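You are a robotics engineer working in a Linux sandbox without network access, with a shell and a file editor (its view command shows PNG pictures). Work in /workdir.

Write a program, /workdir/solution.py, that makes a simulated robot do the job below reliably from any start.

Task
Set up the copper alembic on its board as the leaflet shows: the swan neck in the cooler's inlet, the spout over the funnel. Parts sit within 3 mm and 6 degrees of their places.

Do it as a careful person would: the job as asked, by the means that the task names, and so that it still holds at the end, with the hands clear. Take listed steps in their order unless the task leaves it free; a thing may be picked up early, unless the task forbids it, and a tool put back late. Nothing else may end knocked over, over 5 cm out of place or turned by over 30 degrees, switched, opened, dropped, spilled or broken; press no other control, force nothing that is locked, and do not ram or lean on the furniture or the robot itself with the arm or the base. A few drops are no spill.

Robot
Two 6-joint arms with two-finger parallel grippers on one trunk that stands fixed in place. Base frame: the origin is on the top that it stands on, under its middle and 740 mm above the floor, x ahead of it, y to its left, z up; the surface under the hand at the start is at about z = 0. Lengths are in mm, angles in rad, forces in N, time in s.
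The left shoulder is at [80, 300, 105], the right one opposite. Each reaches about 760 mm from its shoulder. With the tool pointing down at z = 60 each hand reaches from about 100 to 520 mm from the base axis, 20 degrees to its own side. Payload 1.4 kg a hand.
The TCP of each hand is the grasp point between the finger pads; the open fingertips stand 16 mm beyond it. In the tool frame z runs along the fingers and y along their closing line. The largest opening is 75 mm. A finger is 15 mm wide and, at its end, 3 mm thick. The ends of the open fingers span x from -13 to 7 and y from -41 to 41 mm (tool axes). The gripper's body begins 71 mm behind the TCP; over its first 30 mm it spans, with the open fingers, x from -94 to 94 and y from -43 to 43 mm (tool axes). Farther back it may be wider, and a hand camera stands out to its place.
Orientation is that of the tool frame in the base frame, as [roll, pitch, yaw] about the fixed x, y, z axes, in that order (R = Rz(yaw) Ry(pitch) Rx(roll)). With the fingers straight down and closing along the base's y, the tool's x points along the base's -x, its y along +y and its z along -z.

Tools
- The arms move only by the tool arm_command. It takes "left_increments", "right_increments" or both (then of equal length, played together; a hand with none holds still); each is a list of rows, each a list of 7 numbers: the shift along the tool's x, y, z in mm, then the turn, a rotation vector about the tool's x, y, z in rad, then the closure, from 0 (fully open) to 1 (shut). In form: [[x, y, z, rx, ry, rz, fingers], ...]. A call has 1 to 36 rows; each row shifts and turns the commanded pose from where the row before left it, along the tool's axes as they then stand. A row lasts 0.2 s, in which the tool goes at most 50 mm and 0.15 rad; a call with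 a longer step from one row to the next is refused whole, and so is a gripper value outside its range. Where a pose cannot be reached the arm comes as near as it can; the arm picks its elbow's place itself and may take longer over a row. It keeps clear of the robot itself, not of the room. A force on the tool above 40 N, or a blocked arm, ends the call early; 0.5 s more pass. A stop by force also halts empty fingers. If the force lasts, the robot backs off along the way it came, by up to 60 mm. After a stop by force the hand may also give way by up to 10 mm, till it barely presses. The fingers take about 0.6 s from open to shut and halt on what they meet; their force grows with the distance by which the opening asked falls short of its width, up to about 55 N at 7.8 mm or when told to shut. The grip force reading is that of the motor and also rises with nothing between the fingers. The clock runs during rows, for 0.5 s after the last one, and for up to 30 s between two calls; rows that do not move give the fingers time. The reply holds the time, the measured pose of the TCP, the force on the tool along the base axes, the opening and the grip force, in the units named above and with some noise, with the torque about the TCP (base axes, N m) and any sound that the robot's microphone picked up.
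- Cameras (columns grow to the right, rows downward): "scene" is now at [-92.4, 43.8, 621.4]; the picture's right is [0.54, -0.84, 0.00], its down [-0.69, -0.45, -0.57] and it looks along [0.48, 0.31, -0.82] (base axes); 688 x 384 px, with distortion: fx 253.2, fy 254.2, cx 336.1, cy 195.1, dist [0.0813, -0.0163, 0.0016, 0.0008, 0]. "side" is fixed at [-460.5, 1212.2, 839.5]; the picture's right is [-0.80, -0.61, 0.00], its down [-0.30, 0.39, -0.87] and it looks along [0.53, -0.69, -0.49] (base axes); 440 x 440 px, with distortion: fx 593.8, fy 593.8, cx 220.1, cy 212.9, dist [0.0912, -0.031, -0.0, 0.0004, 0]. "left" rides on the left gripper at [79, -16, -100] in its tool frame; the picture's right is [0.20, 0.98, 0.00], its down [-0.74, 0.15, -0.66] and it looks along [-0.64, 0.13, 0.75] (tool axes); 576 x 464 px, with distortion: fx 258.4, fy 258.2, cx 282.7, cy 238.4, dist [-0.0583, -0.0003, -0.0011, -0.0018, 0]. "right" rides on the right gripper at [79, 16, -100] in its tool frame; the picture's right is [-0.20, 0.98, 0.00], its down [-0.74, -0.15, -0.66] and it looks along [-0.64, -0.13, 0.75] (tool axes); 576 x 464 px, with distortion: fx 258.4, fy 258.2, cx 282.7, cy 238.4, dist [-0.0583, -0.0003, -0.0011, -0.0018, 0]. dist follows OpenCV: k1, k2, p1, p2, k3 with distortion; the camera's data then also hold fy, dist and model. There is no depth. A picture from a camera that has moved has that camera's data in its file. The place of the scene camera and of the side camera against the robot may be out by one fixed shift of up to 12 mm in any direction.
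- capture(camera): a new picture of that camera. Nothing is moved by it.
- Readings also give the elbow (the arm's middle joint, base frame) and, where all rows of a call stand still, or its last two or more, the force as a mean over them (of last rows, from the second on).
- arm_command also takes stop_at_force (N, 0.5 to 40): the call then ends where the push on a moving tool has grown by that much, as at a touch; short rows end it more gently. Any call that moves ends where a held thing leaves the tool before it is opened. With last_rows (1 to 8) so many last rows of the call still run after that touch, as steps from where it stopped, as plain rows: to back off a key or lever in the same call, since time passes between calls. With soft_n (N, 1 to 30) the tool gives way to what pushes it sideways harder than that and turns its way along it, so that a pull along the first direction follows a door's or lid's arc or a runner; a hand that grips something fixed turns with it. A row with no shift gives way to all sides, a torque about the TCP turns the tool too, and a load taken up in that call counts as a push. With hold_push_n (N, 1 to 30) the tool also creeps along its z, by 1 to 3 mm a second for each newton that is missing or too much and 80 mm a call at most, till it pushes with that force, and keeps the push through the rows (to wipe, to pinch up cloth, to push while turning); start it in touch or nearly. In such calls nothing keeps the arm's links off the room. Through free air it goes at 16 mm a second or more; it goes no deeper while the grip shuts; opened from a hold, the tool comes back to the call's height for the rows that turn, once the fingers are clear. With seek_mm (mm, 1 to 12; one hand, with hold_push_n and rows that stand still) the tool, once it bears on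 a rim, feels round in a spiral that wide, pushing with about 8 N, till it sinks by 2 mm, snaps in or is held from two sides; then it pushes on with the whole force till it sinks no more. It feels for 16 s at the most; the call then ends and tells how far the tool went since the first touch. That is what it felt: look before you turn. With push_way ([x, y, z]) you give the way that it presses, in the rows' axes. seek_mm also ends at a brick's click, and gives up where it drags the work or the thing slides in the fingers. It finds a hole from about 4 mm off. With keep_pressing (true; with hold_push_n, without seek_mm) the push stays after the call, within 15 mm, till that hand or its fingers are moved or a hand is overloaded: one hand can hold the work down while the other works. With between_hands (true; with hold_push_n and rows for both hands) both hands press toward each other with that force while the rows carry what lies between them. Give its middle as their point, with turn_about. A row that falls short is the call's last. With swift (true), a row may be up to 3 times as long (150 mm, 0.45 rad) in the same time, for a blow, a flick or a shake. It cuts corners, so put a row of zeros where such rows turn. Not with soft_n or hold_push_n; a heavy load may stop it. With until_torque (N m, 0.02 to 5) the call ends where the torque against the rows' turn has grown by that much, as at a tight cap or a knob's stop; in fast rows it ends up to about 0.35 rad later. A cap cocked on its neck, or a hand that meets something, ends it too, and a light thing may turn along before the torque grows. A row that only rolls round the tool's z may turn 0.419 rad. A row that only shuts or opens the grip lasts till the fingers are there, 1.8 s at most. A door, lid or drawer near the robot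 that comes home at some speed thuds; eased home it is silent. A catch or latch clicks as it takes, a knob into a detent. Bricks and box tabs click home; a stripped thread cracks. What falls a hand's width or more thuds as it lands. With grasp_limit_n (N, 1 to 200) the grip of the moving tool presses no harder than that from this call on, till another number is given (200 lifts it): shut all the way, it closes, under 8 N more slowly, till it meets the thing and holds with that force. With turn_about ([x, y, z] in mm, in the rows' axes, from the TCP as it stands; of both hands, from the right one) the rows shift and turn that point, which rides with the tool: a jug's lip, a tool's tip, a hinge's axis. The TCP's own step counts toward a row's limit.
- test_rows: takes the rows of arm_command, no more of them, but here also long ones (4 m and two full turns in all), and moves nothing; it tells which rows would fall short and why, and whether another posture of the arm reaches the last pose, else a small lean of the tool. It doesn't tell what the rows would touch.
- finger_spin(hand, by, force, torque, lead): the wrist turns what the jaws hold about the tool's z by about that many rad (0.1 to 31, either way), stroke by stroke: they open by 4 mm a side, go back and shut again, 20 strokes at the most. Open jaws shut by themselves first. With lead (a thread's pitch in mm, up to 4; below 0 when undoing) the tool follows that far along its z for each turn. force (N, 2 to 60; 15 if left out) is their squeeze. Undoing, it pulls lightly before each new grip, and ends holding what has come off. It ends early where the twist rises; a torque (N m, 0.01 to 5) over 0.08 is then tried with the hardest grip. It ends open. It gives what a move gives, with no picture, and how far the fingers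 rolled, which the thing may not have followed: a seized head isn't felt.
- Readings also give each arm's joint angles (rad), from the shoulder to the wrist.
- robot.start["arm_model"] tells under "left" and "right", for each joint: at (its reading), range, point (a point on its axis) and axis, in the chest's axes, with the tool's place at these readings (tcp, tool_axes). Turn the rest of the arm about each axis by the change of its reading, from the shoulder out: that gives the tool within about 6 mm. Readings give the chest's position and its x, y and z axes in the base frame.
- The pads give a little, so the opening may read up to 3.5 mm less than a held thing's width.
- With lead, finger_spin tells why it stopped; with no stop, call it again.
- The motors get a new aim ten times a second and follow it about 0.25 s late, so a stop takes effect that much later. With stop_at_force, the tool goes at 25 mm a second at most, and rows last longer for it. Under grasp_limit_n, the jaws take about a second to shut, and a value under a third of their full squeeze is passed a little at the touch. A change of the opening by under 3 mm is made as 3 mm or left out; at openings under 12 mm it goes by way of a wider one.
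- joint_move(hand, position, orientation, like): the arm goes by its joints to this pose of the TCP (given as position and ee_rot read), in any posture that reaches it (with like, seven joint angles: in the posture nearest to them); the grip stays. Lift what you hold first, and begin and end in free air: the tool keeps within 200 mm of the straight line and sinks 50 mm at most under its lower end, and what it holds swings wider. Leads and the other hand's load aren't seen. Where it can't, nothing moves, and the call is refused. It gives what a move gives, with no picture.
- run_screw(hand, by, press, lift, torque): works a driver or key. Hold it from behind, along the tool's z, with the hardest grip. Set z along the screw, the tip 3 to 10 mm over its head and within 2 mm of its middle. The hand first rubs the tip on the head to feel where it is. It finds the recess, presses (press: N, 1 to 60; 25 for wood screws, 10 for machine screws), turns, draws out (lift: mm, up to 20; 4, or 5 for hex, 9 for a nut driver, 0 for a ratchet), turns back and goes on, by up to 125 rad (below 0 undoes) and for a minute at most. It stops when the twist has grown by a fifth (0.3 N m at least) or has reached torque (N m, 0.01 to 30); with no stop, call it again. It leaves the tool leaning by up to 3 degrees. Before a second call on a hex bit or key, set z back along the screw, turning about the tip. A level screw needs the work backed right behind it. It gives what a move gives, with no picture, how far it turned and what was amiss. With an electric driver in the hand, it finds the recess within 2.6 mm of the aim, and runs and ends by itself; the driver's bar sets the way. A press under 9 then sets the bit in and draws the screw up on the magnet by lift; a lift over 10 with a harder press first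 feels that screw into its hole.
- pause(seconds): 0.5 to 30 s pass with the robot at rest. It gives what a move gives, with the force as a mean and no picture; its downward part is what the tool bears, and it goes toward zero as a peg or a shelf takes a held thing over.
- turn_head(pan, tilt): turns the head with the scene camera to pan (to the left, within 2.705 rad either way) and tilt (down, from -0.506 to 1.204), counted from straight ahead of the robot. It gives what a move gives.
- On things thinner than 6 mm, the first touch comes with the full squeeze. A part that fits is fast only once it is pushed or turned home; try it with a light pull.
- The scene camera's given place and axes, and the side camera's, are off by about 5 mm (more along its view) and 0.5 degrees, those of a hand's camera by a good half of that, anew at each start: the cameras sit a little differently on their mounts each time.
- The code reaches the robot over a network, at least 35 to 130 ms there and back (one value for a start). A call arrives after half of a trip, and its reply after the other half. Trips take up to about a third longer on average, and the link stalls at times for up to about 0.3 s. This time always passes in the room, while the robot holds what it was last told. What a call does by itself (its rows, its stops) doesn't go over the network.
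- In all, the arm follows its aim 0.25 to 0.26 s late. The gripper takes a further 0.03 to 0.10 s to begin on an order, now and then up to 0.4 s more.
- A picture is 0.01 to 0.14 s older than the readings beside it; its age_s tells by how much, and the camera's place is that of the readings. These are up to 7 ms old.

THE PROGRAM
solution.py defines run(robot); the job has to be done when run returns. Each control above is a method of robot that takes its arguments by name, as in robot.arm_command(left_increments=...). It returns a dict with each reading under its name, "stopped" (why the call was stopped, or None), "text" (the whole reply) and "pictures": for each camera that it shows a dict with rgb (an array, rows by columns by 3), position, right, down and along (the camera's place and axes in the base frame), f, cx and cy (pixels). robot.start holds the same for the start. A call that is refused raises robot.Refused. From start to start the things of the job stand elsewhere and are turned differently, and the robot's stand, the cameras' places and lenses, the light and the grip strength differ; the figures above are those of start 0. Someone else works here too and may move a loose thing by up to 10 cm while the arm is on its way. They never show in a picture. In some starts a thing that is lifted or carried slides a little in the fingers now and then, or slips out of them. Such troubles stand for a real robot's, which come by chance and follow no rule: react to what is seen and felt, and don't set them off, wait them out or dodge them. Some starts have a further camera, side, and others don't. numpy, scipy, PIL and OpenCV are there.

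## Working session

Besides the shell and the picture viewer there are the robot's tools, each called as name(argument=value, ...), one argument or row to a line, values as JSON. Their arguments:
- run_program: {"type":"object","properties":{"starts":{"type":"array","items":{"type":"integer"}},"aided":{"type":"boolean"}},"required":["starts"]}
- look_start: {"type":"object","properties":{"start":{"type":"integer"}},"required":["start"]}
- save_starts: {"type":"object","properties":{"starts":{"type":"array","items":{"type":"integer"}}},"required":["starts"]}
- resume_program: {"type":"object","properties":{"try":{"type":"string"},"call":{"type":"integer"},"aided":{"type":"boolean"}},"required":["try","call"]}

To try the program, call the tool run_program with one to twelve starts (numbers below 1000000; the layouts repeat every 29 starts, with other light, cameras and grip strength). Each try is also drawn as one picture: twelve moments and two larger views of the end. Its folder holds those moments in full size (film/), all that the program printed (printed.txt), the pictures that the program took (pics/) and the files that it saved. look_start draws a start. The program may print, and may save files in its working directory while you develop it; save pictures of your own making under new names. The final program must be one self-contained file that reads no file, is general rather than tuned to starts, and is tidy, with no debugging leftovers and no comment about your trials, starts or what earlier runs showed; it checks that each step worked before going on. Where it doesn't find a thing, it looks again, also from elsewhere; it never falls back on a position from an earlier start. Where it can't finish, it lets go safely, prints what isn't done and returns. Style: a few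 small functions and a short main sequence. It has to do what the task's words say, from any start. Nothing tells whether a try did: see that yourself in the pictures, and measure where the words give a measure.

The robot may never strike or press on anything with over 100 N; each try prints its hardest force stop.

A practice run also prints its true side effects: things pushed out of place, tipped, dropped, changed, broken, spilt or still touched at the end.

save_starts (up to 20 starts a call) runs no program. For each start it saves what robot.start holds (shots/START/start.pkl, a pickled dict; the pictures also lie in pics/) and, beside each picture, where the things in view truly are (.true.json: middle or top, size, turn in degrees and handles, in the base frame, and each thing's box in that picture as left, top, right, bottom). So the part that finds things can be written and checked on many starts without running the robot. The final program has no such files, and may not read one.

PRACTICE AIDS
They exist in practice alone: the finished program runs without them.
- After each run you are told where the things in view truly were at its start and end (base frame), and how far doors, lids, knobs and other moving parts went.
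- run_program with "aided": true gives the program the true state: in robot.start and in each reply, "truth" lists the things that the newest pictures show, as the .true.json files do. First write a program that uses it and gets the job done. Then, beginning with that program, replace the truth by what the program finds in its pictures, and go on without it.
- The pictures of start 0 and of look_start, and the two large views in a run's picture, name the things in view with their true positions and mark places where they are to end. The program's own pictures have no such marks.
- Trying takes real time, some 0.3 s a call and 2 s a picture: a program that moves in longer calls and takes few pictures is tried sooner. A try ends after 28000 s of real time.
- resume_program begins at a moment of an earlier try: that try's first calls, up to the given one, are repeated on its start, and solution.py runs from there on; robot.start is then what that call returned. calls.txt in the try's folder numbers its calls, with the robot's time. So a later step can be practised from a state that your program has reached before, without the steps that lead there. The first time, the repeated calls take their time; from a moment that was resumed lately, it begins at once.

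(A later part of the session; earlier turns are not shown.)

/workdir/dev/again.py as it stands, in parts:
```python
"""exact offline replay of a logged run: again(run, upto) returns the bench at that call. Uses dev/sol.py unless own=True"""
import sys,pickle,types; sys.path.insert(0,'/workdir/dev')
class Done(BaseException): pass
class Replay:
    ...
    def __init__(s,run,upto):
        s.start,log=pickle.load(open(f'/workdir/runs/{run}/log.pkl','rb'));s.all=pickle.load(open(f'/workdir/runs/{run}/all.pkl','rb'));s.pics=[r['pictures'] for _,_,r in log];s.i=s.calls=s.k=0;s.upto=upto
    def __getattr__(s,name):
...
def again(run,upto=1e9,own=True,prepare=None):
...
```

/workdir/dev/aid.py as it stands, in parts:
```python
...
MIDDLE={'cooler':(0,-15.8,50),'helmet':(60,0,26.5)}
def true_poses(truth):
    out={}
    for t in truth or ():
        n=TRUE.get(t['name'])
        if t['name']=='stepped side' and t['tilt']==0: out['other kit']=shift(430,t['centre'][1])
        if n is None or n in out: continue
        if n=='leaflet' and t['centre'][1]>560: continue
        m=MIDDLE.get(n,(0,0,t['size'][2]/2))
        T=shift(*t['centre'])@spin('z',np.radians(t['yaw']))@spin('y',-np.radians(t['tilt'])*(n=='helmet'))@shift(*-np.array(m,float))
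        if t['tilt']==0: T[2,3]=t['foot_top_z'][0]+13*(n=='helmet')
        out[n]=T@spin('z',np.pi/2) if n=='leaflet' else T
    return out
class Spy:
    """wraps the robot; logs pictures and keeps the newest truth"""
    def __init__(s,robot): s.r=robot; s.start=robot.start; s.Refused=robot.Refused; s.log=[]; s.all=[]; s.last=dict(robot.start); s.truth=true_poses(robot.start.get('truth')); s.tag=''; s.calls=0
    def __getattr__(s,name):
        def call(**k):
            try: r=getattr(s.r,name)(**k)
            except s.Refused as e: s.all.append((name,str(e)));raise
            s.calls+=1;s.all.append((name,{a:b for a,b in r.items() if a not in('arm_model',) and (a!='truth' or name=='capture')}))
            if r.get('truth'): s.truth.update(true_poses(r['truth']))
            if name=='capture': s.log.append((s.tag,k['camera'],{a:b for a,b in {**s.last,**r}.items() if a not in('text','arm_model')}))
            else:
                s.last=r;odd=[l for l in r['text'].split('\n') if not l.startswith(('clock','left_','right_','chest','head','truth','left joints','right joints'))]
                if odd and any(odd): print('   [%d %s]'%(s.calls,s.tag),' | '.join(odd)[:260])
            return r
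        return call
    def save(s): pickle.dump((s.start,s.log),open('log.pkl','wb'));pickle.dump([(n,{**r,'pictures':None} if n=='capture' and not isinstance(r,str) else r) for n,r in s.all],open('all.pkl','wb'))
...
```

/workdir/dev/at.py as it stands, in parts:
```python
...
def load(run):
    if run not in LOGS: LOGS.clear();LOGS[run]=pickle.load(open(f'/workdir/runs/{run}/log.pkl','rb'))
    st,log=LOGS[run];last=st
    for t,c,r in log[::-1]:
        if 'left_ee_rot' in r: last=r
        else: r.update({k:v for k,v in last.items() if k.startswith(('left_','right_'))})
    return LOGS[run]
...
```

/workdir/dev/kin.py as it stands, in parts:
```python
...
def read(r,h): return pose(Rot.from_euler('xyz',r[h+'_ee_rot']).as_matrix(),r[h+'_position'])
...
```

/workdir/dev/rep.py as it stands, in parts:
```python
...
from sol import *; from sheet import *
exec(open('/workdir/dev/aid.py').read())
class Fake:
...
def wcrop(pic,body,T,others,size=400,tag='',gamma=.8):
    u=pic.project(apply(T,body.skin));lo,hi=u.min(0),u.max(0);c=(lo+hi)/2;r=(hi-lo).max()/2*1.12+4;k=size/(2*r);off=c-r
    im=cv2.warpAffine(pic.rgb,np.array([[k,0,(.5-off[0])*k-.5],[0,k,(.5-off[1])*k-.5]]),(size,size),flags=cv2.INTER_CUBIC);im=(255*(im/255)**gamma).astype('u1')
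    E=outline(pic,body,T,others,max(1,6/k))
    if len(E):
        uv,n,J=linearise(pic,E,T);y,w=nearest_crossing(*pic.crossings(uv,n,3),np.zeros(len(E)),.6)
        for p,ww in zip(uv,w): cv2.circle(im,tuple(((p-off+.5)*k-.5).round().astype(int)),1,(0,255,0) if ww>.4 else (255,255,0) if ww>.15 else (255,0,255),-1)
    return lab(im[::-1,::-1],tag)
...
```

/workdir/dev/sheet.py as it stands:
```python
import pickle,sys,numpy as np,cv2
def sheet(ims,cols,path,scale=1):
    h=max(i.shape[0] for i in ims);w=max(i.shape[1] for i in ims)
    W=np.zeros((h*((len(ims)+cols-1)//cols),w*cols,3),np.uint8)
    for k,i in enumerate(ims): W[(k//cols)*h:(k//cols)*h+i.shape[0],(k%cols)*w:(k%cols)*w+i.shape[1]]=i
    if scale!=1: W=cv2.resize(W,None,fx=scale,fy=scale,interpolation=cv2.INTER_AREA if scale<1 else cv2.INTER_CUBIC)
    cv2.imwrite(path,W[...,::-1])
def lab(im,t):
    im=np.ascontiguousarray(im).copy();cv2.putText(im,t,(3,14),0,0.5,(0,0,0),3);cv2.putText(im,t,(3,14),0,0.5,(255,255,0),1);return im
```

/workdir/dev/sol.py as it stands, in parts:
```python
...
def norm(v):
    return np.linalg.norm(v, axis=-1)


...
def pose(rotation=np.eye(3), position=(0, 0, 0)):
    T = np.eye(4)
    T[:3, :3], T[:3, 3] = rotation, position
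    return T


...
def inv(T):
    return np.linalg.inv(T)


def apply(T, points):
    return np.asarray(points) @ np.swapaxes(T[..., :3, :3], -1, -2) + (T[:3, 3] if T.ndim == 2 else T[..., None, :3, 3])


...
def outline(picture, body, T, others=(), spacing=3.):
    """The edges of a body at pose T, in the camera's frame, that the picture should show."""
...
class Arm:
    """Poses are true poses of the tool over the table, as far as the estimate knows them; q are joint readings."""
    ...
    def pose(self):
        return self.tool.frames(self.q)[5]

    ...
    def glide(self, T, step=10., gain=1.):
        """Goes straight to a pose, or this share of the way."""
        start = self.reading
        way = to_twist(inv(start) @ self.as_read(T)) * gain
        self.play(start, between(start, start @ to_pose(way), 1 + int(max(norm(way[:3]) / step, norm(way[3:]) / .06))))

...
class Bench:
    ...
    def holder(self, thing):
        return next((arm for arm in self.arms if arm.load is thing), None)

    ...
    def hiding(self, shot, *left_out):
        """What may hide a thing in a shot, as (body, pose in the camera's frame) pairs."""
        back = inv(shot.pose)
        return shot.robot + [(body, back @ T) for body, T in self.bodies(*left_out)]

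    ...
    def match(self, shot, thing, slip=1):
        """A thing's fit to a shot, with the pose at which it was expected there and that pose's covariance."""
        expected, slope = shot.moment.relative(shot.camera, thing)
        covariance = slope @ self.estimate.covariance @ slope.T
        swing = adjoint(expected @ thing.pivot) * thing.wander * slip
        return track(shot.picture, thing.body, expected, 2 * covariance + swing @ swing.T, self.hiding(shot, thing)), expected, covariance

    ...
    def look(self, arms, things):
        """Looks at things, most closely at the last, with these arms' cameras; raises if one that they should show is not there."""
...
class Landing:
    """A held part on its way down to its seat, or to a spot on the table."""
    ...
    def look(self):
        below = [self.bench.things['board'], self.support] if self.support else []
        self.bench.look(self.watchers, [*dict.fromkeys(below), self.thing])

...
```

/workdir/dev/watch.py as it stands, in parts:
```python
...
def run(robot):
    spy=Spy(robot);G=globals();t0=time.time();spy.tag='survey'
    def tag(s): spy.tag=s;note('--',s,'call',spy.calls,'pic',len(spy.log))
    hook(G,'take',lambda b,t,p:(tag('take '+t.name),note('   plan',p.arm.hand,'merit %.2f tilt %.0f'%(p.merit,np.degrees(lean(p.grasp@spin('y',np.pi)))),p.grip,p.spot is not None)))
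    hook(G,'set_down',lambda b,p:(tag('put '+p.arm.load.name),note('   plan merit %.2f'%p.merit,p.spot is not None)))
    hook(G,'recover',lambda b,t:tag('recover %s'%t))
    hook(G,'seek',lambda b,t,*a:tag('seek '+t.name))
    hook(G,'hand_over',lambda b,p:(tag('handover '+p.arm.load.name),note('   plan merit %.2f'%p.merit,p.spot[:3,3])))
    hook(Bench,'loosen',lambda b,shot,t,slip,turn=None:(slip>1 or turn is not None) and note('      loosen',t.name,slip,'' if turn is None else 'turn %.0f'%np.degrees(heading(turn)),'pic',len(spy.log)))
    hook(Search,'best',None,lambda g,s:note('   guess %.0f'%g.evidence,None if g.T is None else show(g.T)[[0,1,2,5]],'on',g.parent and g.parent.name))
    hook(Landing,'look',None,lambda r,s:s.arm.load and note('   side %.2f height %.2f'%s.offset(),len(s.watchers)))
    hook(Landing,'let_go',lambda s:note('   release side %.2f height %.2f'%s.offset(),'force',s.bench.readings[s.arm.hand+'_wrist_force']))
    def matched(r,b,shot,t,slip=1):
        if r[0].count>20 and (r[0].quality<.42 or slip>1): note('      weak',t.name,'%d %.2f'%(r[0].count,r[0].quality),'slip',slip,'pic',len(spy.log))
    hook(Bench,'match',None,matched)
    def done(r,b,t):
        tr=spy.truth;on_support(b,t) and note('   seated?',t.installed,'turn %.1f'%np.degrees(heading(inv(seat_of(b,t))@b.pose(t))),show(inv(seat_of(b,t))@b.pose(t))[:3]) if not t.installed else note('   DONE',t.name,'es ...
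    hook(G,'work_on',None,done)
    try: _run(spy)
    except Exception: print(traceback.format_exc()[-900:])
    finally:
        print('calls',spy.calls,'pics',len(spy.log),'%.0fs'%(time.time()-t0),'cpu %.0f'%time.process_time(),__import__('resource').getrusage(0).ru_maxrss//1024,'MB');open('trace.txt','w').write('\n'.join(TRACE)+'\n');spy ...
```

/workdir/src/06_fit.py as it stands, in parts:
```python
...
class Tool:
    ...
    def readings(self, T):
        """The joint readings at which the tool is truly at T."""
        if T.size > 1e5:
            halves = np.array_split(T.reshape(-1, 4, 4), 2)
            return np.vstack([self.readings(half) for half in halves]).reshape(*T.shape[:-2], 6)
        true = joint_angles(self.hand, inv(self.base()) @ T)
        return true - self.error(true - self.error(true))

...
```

```bash
cd /workdir; cat > /tmp/t.py <<'EOF'
import sys,time,resource; sys.path.insert(0,'/workdir/dev')
from again import *
import numpy as np
np.set_printoptions(precision=1,suppress=True,linewidth=200)
exec(open('/workdir/dev/aid.py').read().split('class Spy')[0].replace('def true_poses','def tp').split('def tp')[0])
run=sys.argv[1];name=sys.argv[2]
st,log=pickle.load(open(f'/workdir/runs/{run}/log.pkl','rb'));TRU=[r.get('truth') for _,_,r in log];del log
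def prep(m,robot):
    exec(open('/workdir/dev/aid.py').read().split('class Spy')[0],m.__dict__)
    truth={};look=m.Landing.look;glide=m.Arm.glide
    def l(s):
        look(s)
        if s.thing.name!=name: return
        for t in TRU[:robot.k]: truth.update(m.true_poses(t))
        B=s.bench.pose(s.bench.things['board']);E=m.inv(B)@s.bench.pose(s.thing)
        print(robot.calls,'LOOK est',E[:3,3],'lean',np.degrees(E[:2,2]),'true',(m.inv(truth['board'])@truth[name])[:3,3])
    m.Landing.look=l
    def g(a,*x,**k):
        glide(a,*x,**k);b=a.bench
        if a.load and a.load.name==name and robot.calls>int(sys.argv[3]):
            B=b.pose(b.things['board']);print('     ',sys._getframe(1).f_code.co_name,(m.inv(B)@b.pose(a.load))[:3,3],b.readings[a.hand+'_wrist_force'])
    m.Arm.glide=g
again(run,int(sys.argv[4]),prepare=prep)
EOF
cp /tmp/t.py dev/land.py; export OMP_NUM_THREADS=1 OPENBLAS_NUM_THREADS=1; ulimit -v 1900000; timeout 570 python dev/land.py 032_start193 bottle 448 612 | head -130
```

```text
455 LOOK est [ 76.81 -38.74  57.73] lean [-0.37  0.76] true [ 77.22 -36.09  57.  ]
      settle [ 76.06 -37.57  26.6 ] [2.3, 2.0, 0.4]
      settle [ 76.58 -37.2   26.39] [1.2, 0.2, 0.3]
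      settle [ 74.45 -35.99  23.48] [2.4, 0.8, -0.9]
      settle [ 74.18 -36.48  24.91] [-0.2, -0.7, -1.4]
      settle [ 73.86 -36.6   24.8 ] [0.0, 1.1, -0.5]
      settle [ 74.07 -37.51  27.34] [3.8, 4.2, 0.4]
      settle [ 75.3  -37.25  27.14] [0.6, 0.7, -0.1]
464 LOOK est [ 75.11 -38.1   22.52] lean [-0.19  1.26] true [ 75.22 -35.99  26.  ]
      settle [ 75.77 -37.8   30.2 ] [-2.6, -2.7, -0.9]
      settle [ 75.89 -37.29  28.42] [-4.5, -4.2, -2.8]
      settle [ 76.16 -37.25  28.62] [-0.1, -0.2, 0.2]
      settle [ 75.6  -36.94  27.9 ] [-0.1, 0.0, -0.3]
      settle [ 74.69 -37.41  27.01] [-1.0, 1.4, -0.8]
      settle [ 74.88 -37.14  26.79] [-1.0, -0.2, -1.3]
472 LOOK est [ 75.14 -36.15  33.17] lean [ 0.19 -0.57] true [ 76.27 -35.04  31.  ]
      settle [ 75.11 -36.26  30.47] [0.1, 0.2, -0.1]
      settle [ 74.03 -36.65  23.39] [2.7, 2.6, 1.1]
      settle [ 74.07 -36.35  23.3 ] [0.4, -0.6, -0.5]
      settle [ 75.05 -36.67  27.09] [-1.6, -1.4, -1.5]
478 LOOK est [ 74.38 -37.96  21.94] lean [ 0.39 -0.04] true [ 74.22 -35.93  25.  ]
      settle [ 74.28 -38.22  24.06] [-4.0, -3.5, -1.8]
      settle [ 73.76 -37.36  24.67] [-1.3, -1.0, -1.6]
      settle [ 74.4  -37.09  27.97] [0.2, -2.0, -2.3]
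      settle [ 75.33 -36.6   28.15] [0.9, 0.6, -0.6]
      settle [ 75.24 -36.65  28.27] [2.6, 1.2, 0.1]
      settle [ 75.3  -36.84  27.86] [0.9, 0.4, 1.1]
      settle [ 75.39 -36.94  27.76] [1.5, 1.2, 0.4]
      settle [ 75.48 -37.05  26.86] [0.9, 0.8, 0.2]
      settle [ 74.91 -37.61  27.06] [0.5, 0.9, 0.0]
      settle [ 74.86 -37.18  28.06] [-1.1, -1.3, 0.2]
      settle [ 75.28 -36.91  28.16] [-0.7, -0.9, -0.1]
      settle [ 75.28 -36.91  28.16] [-0.7, -0.2, 0.0]
492 LOOK est [ 74.81 -36.03  32.93] lean [ 0.6  -3.61] true [ 75.27 -34.99  31.  ]
      settle [ 74.78 -36.18  24.54] [5.3, 2.9, 0.3]
      settle [ 75.   -36.95  26.76] [1.6, 1.4, 0.9]
496 LOOK est [ 75.13 -38.27  22.05] lean [-0.61  3.6 ] true [ 74.27 -34.94  25.  ]
      settle [ 75.4  -37.19  29.63] [-3.8, -4.4, -2.1]
      settle [ 75.72 -36.94  25.87] [-4.2, -4.8, -1.9]
      settle [ 75.17 -37.19  27.16] [-2.2, -1.5, -0.6]
501 LOOK est [ 75.66 -35.58  31.78] lean [ 0.4  -3.08] true [ 76.32 -34.04  30.  ]
      settle [ 74.44 -35.92  25.08] [-1.0, -0.8, -1.1]
      settle [ 74.62 -37.3   27.03] [2.3, 2.4, 0.2]
      settle [ 74.   -37.66  27.51] [4.8, 4.8, 0.7]
      settle [ 74.71 -36.99  27.5 ] [1.3, 1.3, 0.1]
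507 LOOK est [ 74.02 -38.32  21.71] lean [-0.12  1.98] true [ 74.27 -34.94  25.  ]
      settle [ 75.39 -38.29  28.23] [-5.1, -3.8, -3.5]
      settle [ 74.85 -37.2   26.41] [-4.9, -5.2, -3.1]
511 LOOK est [ 75.37 -35.81  32.75] lean [ 0.48 -1.44] true [ 76.32 -34.04  31.  ]
      settle [ 75.93 -35.26  25.15] [4.4, 3.5, 0.6]
      settle [ 76.   -35.76  27.46] [1.9, 1.6, 0.5]
      settle [ 75.23 -36.2   27.07] [-4.1, -3.3, -2.8]
      settle [ 74.81 -36.58  27.17] [-0.3, -0.7, -1.0]
      settle [ 74.79 -37.64  25.8 ] [0.9, 1.7, -0.6]
      settle [ 75.11 -37.46  25.7 ] [0.3, 1.3, 0.3]
      settle [ 74.4  -36.9   26.63] [0.2, 0.9, -0.7]
      settle [ 74.4  -36.9   26.63] [0.2, 1.0, -1.0]
      settle [ 74.53 -37.64  29.72] [1.4, 0.4, -1.3]
      settle [ 74.81 -36.94  30.32] [-1.4, -1.5, -1.0]
      settle [ 74.   -37.58  28.7 ] [-1.9, -1.1, 0.2]
      settle [ 74.96 -37.49  28.6 ] [-0.5, 0.5, -0.5]
525 LOOK est [ 74.3  -36.38  28.28] lean [ 0.36 -1.64] true [ 75.27 -34.99  26.  ]
      lower [ 75.54 -37.26  22.89] [2.2, 2.9, 1.6]
      lower [ 75.48 -36.75  18.13] [2.6, 2.8, 1.1]
      lower [ 75.64 -36.59  18.06] [2.7, 1.1, 1.0]
      lower [ 75.65 -36.49  17.96] [2.7, 2.6, 3.5]
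      lower [ 74.08 -37.8   18.11] [-0.4, 0.7, 2.6]
      lower [ 75.5  -36.9   18.02] [2.1, 1.4, 3.8]
      lower [ 75.29 -36.99  18.02] [2.6, 2.1, 4.5]
      lower [ 75.57 -36.83  18.42] [3.7, 2.6, 2.0]
bottle: the bottle does not go in
      back_off [ 74.5  -36.1   27.74] [0.4, -0.9, -2.0]
542 LOOK est [ 74.77 -40.31  55.22] lean [0.02 4.91] true [ 75.22 -35.99  54.  ]
      settle [ 75.07 -37.73  28.86] [-4.4, -2.4, -2.2]
      settle [ 74.96 -37.79  28.77] [-1.0, -0.2, 0.3]
      settle [ 74.84 -36.59  26.23] [-1.8, -2.0, -1.4]
      settle [ 75.6  -37.13  25.74] [1.9, 1.1, -0.2]
      settle [ 75.43 -37.11  25.64] [1.2, 1.5, 0.0]
      settle [ 75.33 -37.1   25.74] [1.4, 0.5, 0.0]
      settle [ 75.04 -36.89  25.94] [1.3, 1.9, 0.3]
      settle [ 74.49 -36.78  26.04] [-1.1, 0.6, -0.3]
      settle [ 74.44 -36.21  26.23] [-0.3, 0.7, -0.9]
      settle [ 74.53 -35.81  26.33] [-0.8, 0.2, -1.4]
      settle [ 75.85 -37.23  29.14] [1.4, 0.5, 0.2]
      settle [ 74.84 -36.58  27.25] [0.5, 1.5, -0.8]
556 LOOK est [ 75.32 -35.68  27.32] lean [ 0.24 -0.09] true [ 76.32 -34.04  27.  ]
      settle [ 75.12 -36.17  27.23] [0.6, 1.0, -0.1]
      settle [ 75.51 -36.39  27.42] [0.6, 1.4, 0.4]
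      settle [ 75.33 -37.88  27.51] [1.1, 0.9, -0.4]
      settle [ 74.54 -37.27  26.14] [2.0, 2.7, 0.5]
      settle [ 74.17 -37.34  26.04] [1.0, -0.2, -0.1]
      settle [ 74.69 -36.97  26.03] [0.2, -0.8, -1.7]
      settle [ 74.3  -36.98  26.33] [0.7, -0.6, -0.7]
      settle [ 75.17 -37.1   28.23] [-1.8, -1.5, -1.7]
      settle [ 74.96 -37.48  28.25] [0.4, 1.1, -0.1]
      settle [ 74.96 -37.48  28.25] [1.3, -0.3, -1.2]
      settle [ 74.61 -37.41  29.24] [-1.5, -0.5, -0.6]
      settle [ 74.98 -37.25  27.54] [0.9, 1.1, 0.2]
570 LOOK est [ 74.07 -38.02  27.55] lean [0.15 0.1 ] true [ 74.17 -36.93  27.  ]
      settle [ 74.12 -37.62  26.35] [2.0, 0.3, 0.5]
      settle [ 74.59 -36.58  25.43] [-0.4, -0.1, -0.2]
      settle [ 74.95 -36.29  26.23] [-0.2, -0.2, -1.3]
      settle [ 75.36 -36.45  26.5 ] [0.0, 1.2, -1.3]
      settle [ 76.31 -36.54  26.41] [1.4, 1.1, -1.9]
      settle [ 75.76 -37.28  27.63] [1.8, 1.5, -0.1]
      settle [ 75.76 -37.28  27.53] [1.6, 1.0, 0.0]
      settle [ 74.38 -38.04  29.65] [3.7, 3.9, 0.8]
      settle [ 74.62 -36.85  26.93] [1.4, 0.3, -0.2]
      settle [ 74.6  -37.    26.74] [1.1, 1.0, -0.7]
      settle [ 74.6  -37.    26.74] [1.0, 1.2, -1.0]
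      settle [ 74.54 -36.98  26.74] [0.7, 0.5, -0.8]
584 LOOK est [ 74.83 -36.4   26.79] lean [ 0.17 -0.1 ] true [ 75.27 -34.99  26.  ]
      lower [ 76.2  -37.19  26.69] [0.5, -0.3, 0.8]
      lower [ 75.51 -36.71  23.08] [1.0, 0.5, -1.2]
      lower [ 75.16 -36.97  20.6 ] [1.0, 0.6, -0.3]
      lower [ 74.96 -36.77  18.2 ] [0.7, 1.4, 0.3]
      lower [ 75.16 -36.65  18.4 ] [2.5, 2.5, 1.8]
      lower [ 74.86 -36.76  18.1 ] [1.7, 1.5, 2.7]
      lower [ 74.12 -37.32  18.4 ] [3.1, 2.6, 4.4]
      lower [ 74.12 -37.32  18.4 ] [-0.9, -0.2, 0.1]
594 LOOK est [ 74.37 -37.17  17.73] lean [ 0.08 -0.05] true [ 75.27 -34.99  18.  ]
      settle [ 74.71 -36.97  17.73] [1.5, 1.1, 1.9]
      settle [ 74.82 -36.91  17.52] [1.0, 1.2, 2.3]
      settle [ 74.82 -36.91  17.62] [1.8, 0.2, 1.9]
      settle [ 75.95 -36.37  17.11] [-3.1, -2.7, 2.8]
      settle [ 74.88 -36.95  17.01] [-0.4, -0.2, 2.7]
      settle [ 75.24 -36.72  16.83] [-1.0, 1.3, 4.5]
      settle [ 75.02 -36.88  17.05] [0.2, 0.6, 3.8]
      settle [ 75.26 -36.79  16.84] [2.2, 1.0, 6.7]
606 LOOK est [ 74.48 -36.75  15.57] lean [ 1.17 -0.04] true [ 75.22 -35.99  15.  ]
```

```bash
cd /workdir; cat > /tmp/t.py <<'EOF'
import sys,time,resource; sys.path.insert(0,'/workdir/dev')
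from again import *
import rep,numpy as np
from sheet import sheet
np.set_printoptions(precision=1,suppress=True,linewidth=200)
run,name,first,last=sys.argv[1],sys.argv[2],int(sys.argv[3]),int(sys.argv[4]);cr=[]
def prep(m,robot):
    sight=m.Bench.sight
    def s(b,shot,t,slip=1):
        if robot.calls<first: return sight(b,shot,t,slip)
        n=len(shot.moment.sightings);old=t.place;r=sight(b,shot,t,slip);T=b.things[name];E=m.inv(b.pose(b.things['board']))@b.pose(T)
        info=''
        if r:
            M=shot.moment.sightings[-1][2];e=m.outline(shot.picture,t.body,M,b.hiding(shot,t));info='n%d'%len(e)
            if t is T or len(sys.argv)>5: cr.append(rep.wcrop(shot.picture,t.body,M,b.hiding(shot,t),330,'%d %s'%(robot.calls,t.name)))
        print(robot.calls,t.name,[a.hand for a in b.arms if a.camera is shot.camera],r,info,'LOOSENED'*(t.place is not old),'->',E[:3,3],np.degrees(E[:2,2]),'play',b.estimate.x[b.estimate.play]*1000 if 0 else '')
        return r
    m.Bench.sight=s
again(run,last,prepare=prep);sheet(cr[:18],6,'/tmp/a.png',1)
EOF
cp /tmp/t.py dev/sights.py; export OMP_NUM_THREADS=1 OPENBLAS_NUM_THREADS=1; ulimit -v 1900000; timeout 570 python dev/sights.py 032_start193 bottle 450 497 all
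```

```text
455 board ['right'] True n107  -> [ 76.9 -39.   57.3] [-0.4  0.9] play 
455 board ['left'] True n125  -> [ 76.9 -39.   57.3] [-0.4  0.9] play 
455 bottle ['right'] True n121  -> [ 76.9 -38.8  57.2] [-0.3  0.8] play 
455 bottle ['left'] True n43  -> [ 76.8 -38.7  57.7] [-0.4  0.8] play 
464 board ['right'] True n120  -> [ 74.8 -37.3  26.6] [0.  0.1] play 
464 board ['left'] True n96  -> [ 74.8 -37.2  26.6] [0.  0.1] play 
464 bottle ['right'] None   -> [ 74.8 -37.2  26.6] [0.  0.1] play 
464 bottle ['left'] True n44 LOOSENED -> [ 75.1 -38.1  22.5] [-0.2  1.3] play 
472 board ['right'] True n118  -> [ 75.5 -36.9  27. ] [0. 0.] play 
472 board ['left'] True n102  -> [ 75.5 -36.9  27. ] [-0.  0.] play 
472 bottle ['right'] None   -> [ 75.5 -36.9  27. ] [-0.  0.] play 
472 bottle ['left'] True n34 LOOSENED -> [ 75.1 -36.2  33.2] [ 0.2 -0.6] play 
478 board ['right'] True n118  -> [ 74.2 -37.1  26.9] [ 0.4 -0.2] play 
478 board ['left'] True n95  -> [ 74.2 -37.1  26.9] [ 0.4 -0.2] play 
478 bottle ['right'] None   -> [ 74.2 -37.1  26.9] [ 0.4 -0.2] play 
478 bottle ['left'] True n36 LOOSENED -> [ 74.4 -38.   21.9] [ 0.4 -0. ] play 
492 board ['right'] True n117  -> [ 75.3 -37.   28.4] [-0.1  0. ] play 
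492 board ['left'] True n103  -> [ 75.3 -37.   28.4] [-0.1  0. ] play 
492 bottle ['right'] None   -> [ 75.3 -37.   28.4] [-0.1  0. ] play 
492 bottle ['left'] True n38 LOOSENED -> [ 74.8 -36.   32.9] [ 0.6 -3.6] play 
496 board ['right'] True n124  -> [ 74.6 -37.1  26.9] [ 0.2 -0.5] play 
496 board ['left'] True n97  -> [ 74.6 -37.1  26.9] [ 0.2 -0.5] play 
496 bottle ['right'] None   -> [ 74.6 -37.1  26.9] [ 0.2 -0.5] play 
496 bottle ['left'] True n41 LOOSENED -> [ 75.1 -38.3  22.1] [-0.6  3.6] play 
end 497
```

View /tmp/a.png

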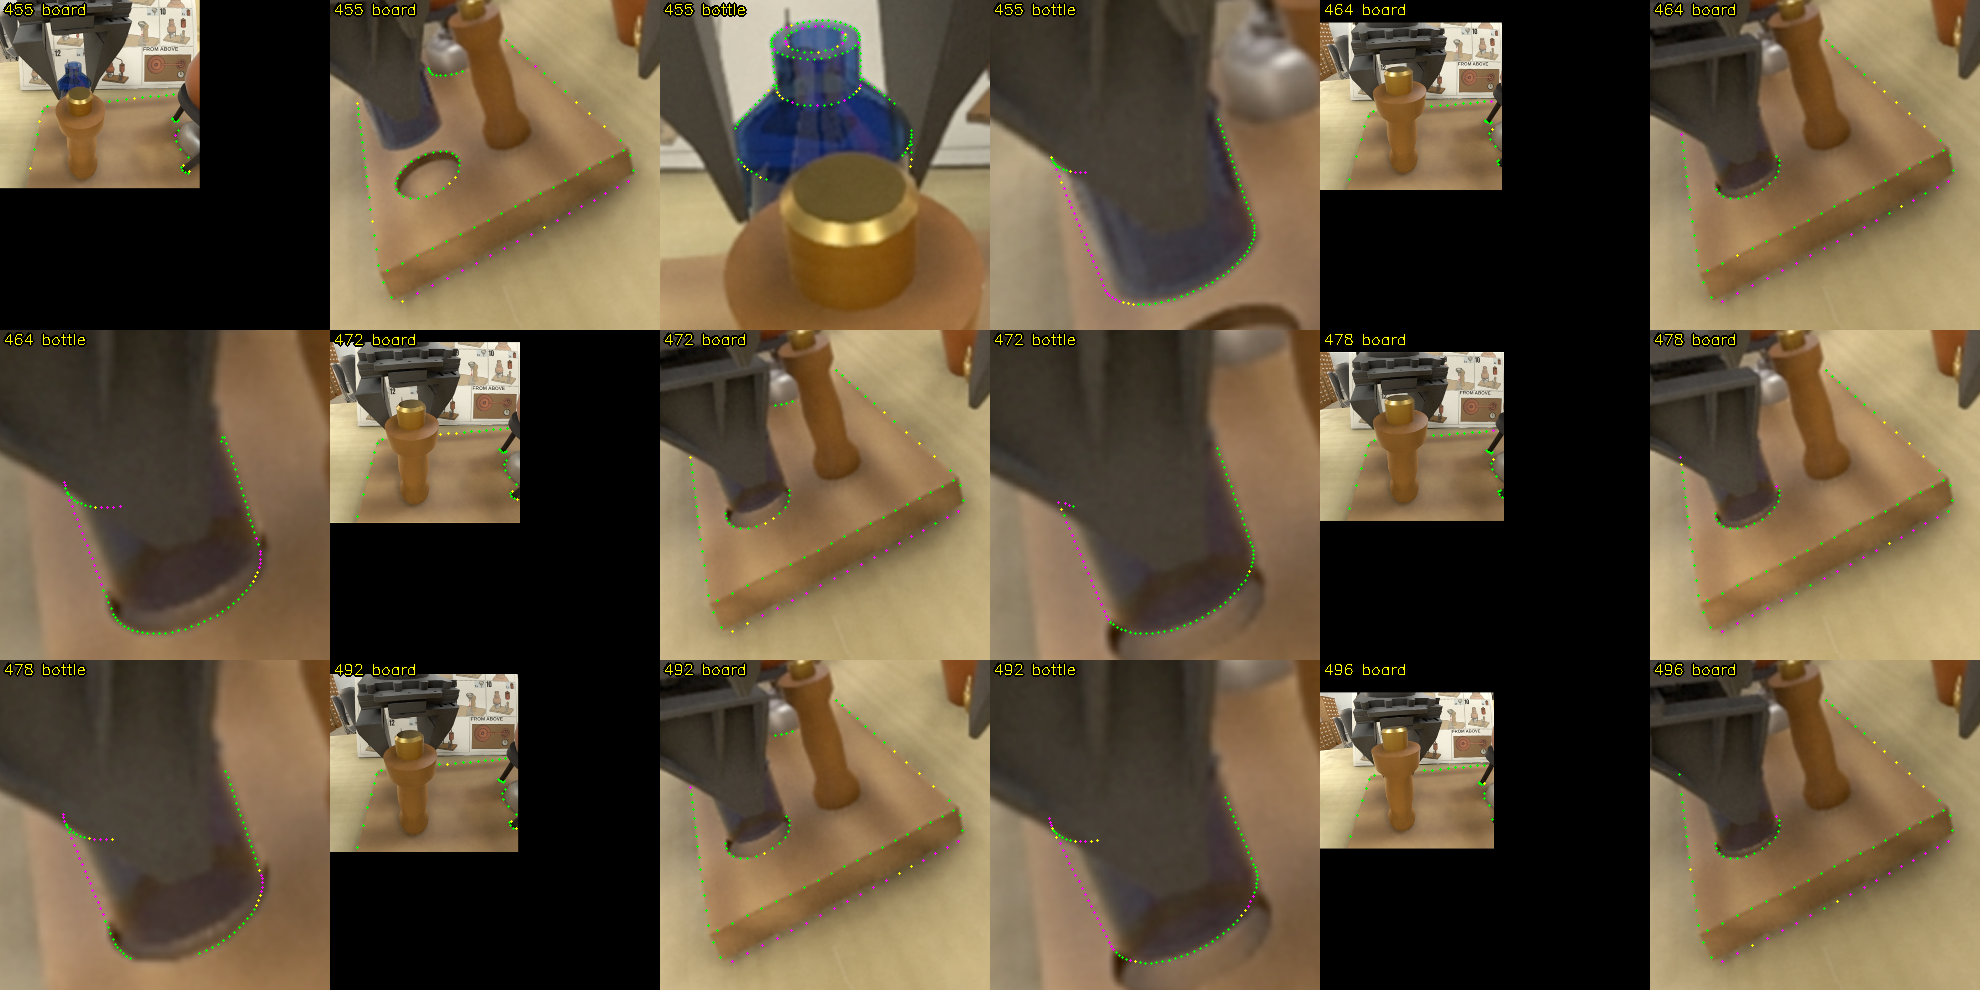

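```bash
cd /workdir; cat > /tmp/t.py <<'EOF'
import sys,time,resource; sys.path.insert(0,'/workdir/dev')
from again import *
import numpy as np
np.set_printoptions(precision=1,suppress=True,linewidth=200)
def prep(m,robot):
    sight=m.Bench.sight
    def s(b,shot,t,slip=1):
        a=b.holder(t)
        if a:
            R=m.RANDOM;m.RANDOM=np.random.default_rng(1);M=[b.match(shot,t,k) for k in (.2,1,5)];m.RANDOM=R;E=M[0][1];M=[x[0] for x in M]
            d=[m.norm(m.apply(x.T,t.kind.feet)-m.apply(E,t.kind.feet)).max() for x in M]
            if M[0].count>20 and (max(d[:2])>1.5 or M[2].quality>M[1].quality+.07): print(run[-3:],robot.calls,t.name,'own' if a.camera is shot.camera else 'WATCH','n%d'%M[0].count,'q',*['%.2f'%x.quality for x in M],'gain',*['%.0f'%((x.quality-M[0].quality)*M[0].count) for x in M[1:]],'d',np.array(d),flush=True)
        return sight(b,shot,t,slip)
    m.Bench.sight=s
for run in sys.argv[1:]: again(run,prepare=prep)
EOF
export OMP_NUM_THREADS=1 OPENBLAS_NUM_THREADS=1; ulimit -v 1900000; (timeout 575 python /tmp/t.py 032_start193 032_start174 > /tmp/o1 2>&1 &  timeout 575 python /tmp/t.py 032_start171 032_start183 >/tmp/o2 2>&1; wait); cat /tmp/o1 /tmp/o2
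```

```text
193 53 burner own n182 q 0.67 0.68 0.68 gain 0 1 d [2.6 2.6 2.6]
193 129 tripod own n495 q 0.71 0.71 0.71 gain -0 -0 d [1.6 1.6 1.6]
193 199 pot own n413 q 0.49 0.53 0.49 gain 15 -2 d [0.4 1.7 0.5]
193 199 pot WATCH n196 q 0.61 0.62 0.62 gain 1 1 d [2.5 2.8 3. ]
193 209 pot WATCH n204 q 0.68 0.68 0.68 gain 1 1 d [1.5 1.7 1.9]
193 252 sieve own n231 q 0.68 0.68 0.68 gain 0 1 d [1.5 1.5 1.5]
193 322 column WATCH n157 q 0.60 0.60 0.60 gain 1 1 d [1.5 1.5 1.7]
193 455 bottle WATCH n42 q 0.50 0.52 0.55 gain 1 2 d [1.4 1.7 5.7]
193 464 bottle WATCH n38 q 0.43 0.54 0.56 gain 4 5 d [1.9 4.1 4.7]
193 472 bottle WATCH n49 q 0.38 0.51 0.50 gain 7 6 d [1.1 6.  5.1]
193 478 bottle WATCH n40 q 0.56 0.58 0.50 gain 1 -2 d [4.4 5.1 5.8]
193 492 bottle WATCH n38 q 0.47 0.52 0.50 gain 2 1 d [4.3 5.  5.5]
193 496 bottle WATCH n37 q 0.48 0.56 0.57 gain 3 3 d [1.1 4.5 5.8]
193 501 bottle WATCH n38 q 0.47 0.48 0.51 gain 0 2 d [4.  4.1 5.5]
193 507 bottle WATCH n37 q 0.44 0.51 0.48 gain 3 2 d [1.9 5.8 6. ]
193 511 bottle WATCH n48 q 0.45 0.53 0.53 gain 4 4 d [3.4 6.2 6.6]
193 525 bottle WATCH n37 q 0.48 0.51 0.51 gain 1 1 d [0.6 2.4 8.3]
bottle: the bottle does not go in
193 542 bottle own n150 q 0.59 0.60 0.60 gain 0 0 d [2.6 2.9 3. ]
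193 542 bottle WATCH n62 q 0.44 0.45 0.54 gain 1 7 d [1.  1.3 5.9]
193 717 cooler WATCH n137 q 0.58 0.60 0.60 gain 3 4 d [2.6 3.4 3.7]
193 724 cooler WATCH n125 q 0.48 0.51 0.51 gain 3 3 d [1.5 2.5 2.7]
193 732 cooler WATCH n129 q 0.46 0.47 0.48 gain 1 3 d [1.7 2.6 3.2]
193 828 helmet WATCH n179 q 0.64 0.64 0.64 gain 0 0 d [1.3 1.7 1.6]
193 854 helmet own n470 q 0.65 0.66 0.66 gain 2 3 d [0.7 1.6 1.7]
193 854 helmet WATCH n170 q 0.61 0.62 0.61 gain 2 0 d [1.2 1.6 1.5]
193 861 helmet own n387 q 0.67 0.67 0.67 gain 1 1 d [0.4 1.6 1.5]
193 864 helmet own n371 q 0.59 0.59 0.59 gain 0 1 d [0.5 1.9 2.3]
193 864 helmet WATCH n135 q 0.57 0.58 0.50 gain 2 -10 d [2.7 2.8 4.9]
193 906 thermometer WATCH n65 q 0.67 0.69 0.67 gain 1 -0 d [1.8 2.3 3.1]
The alembic is set up.
174 280 sieve own n236 q 0.70 0.70 0.70 gain -2 -2 d [1.5 1.5 1.5]
174 386 pillar own n235 q 0.65 0.65 0.65 gain 1 0 d [3.2 3.2 3.2]
174 392 pillar own n234 q 0.63 0.63 0.63 gain 0 0 d [1.8 1.9 2. ]
174 454 bottle own n186 q 0.66 0.67 0.67 gain 3 3 d [4. 4. 4.]
174 454 bottle WATCH n125 q 0.57 0.62 0.60 gain 6 4 d [5.4 7.4 8.1]
174 468 bottle own n190 q 0.59 0.60 0.60 gain 1 2 d [1.7 1.8 1.7]
174 468 bottle WATCH n122 q 0.49 0.56 0.57 gain 9 11 d [0.6 6.8 8.1]
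174 476 bottle WATCH n120 q 0.45 0.58 0.58 gain 15 16 d [0.9 6.8 8.5]
174 485 bottle WATCH n92 q 0.51 0.54 0.56 gain 3 4 d [0.6 1.7 6.2]
174 509 funnel own n247 q 0.50 0.50 0.50 gain 0 0 d [2.1 2.1 2.1]
171 57 burner own n183 q 0.65 0.65 0.66 gain -0 1 d [2.6 2.6 2.6]
171 118 tripod own n497 q 0.68 0.68 0.68 gain 0 0 d [2.5 2.5 2.6]
pot: the pot is not seen
171 209 pot own n279 q 0.65 0.65 0.65 gain 0 0 d [1.7 1.7 1.7]
171 234 pot WATCH n187 q 0.56 0.55 0.55 gain -2 -1 d [1.2 1.7 2.4]
171 269 sieve own n248 q 0.64 0.64 0.64 gain -0 -0 d [2.3 2.3 2.3]
171 275 sieve WATCH n135 q 0.55 0.55 0.57 gain 0 3 d [1.8 2.  3. ]
171 295 sieve WATCH n76 q 0.47 0.51 0.55 gain 3 6 d [0.7 2.2 0.7]
171 495 funnel own n253 q 0.50 0.49 0.50 gain -1 -0 d [2.1 2.2 2.1]
171 560 cooler WATCH n253 q 0.47 0.49 0.50 gain 5 6 d [4.3 4.7 4.8]
171 572 cooler WATCH n266 q 0.49 0.51 0.51 gain 4 5 d [2.8 3.2 3.3]
171 580 cooler WATCH n265 q 0.49 0.51 0.51 gain 4 5 d [2.6 3.2 3.3]
171 588 cooler WATCH n249 q 0.52 0.54 0.54 gain 4 4 d [3.5 3.9 4.1]
171 613 helmet own n278 q 0.72 0.72 0.72 gain 0 0 d [2.6 2.6 2.6]
171 680 helmet own n395 q 0.63 0.62 0.62 gain -1 -1 d [2.1 2.1 2.1]
171 734 thermometer WATCH n98 q 0.66 0.66 0.69 gain 0 2 d [1.5 1.8 3.4]
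171 739 thermometer own n140 q 0.58 0.58 0.58 gain 0 1 d [1.1 1.6 1.6]
171 739 thermometer WATCH n94 q 0.64 0.64 0.66 gain 0 2 d [1.5 2.1 3.6]
The alembic is set up.
burner: the burner is not seen
183 313 pillar own n242 q 0.66 0.66 0.66 gain 1 1 d [2.5 2.5 2.5]
183 368 bottle WATCH n40 q 0.68 0.69 0.74 gain 0 2 d [1.9 2.1 4.4]
183 389 bottle WATCH n40 q 0.55 0.58 0.63 gain 1 3 d [1.2 4.1 6.1]
183 395 bottle own n24 q 0.64 0.50 0.64 gain -3 -0 d [1.4 2.1 1.6]
183 395 bottle WATCH n24 q 0.58 0.64 0.59 gain 1 0 d [1.  3.9 4.6]
183 496 cooler own n412 q 0.59 0.59 0.59 gain -2 -2 d [2.4 2.4 2.4]
```

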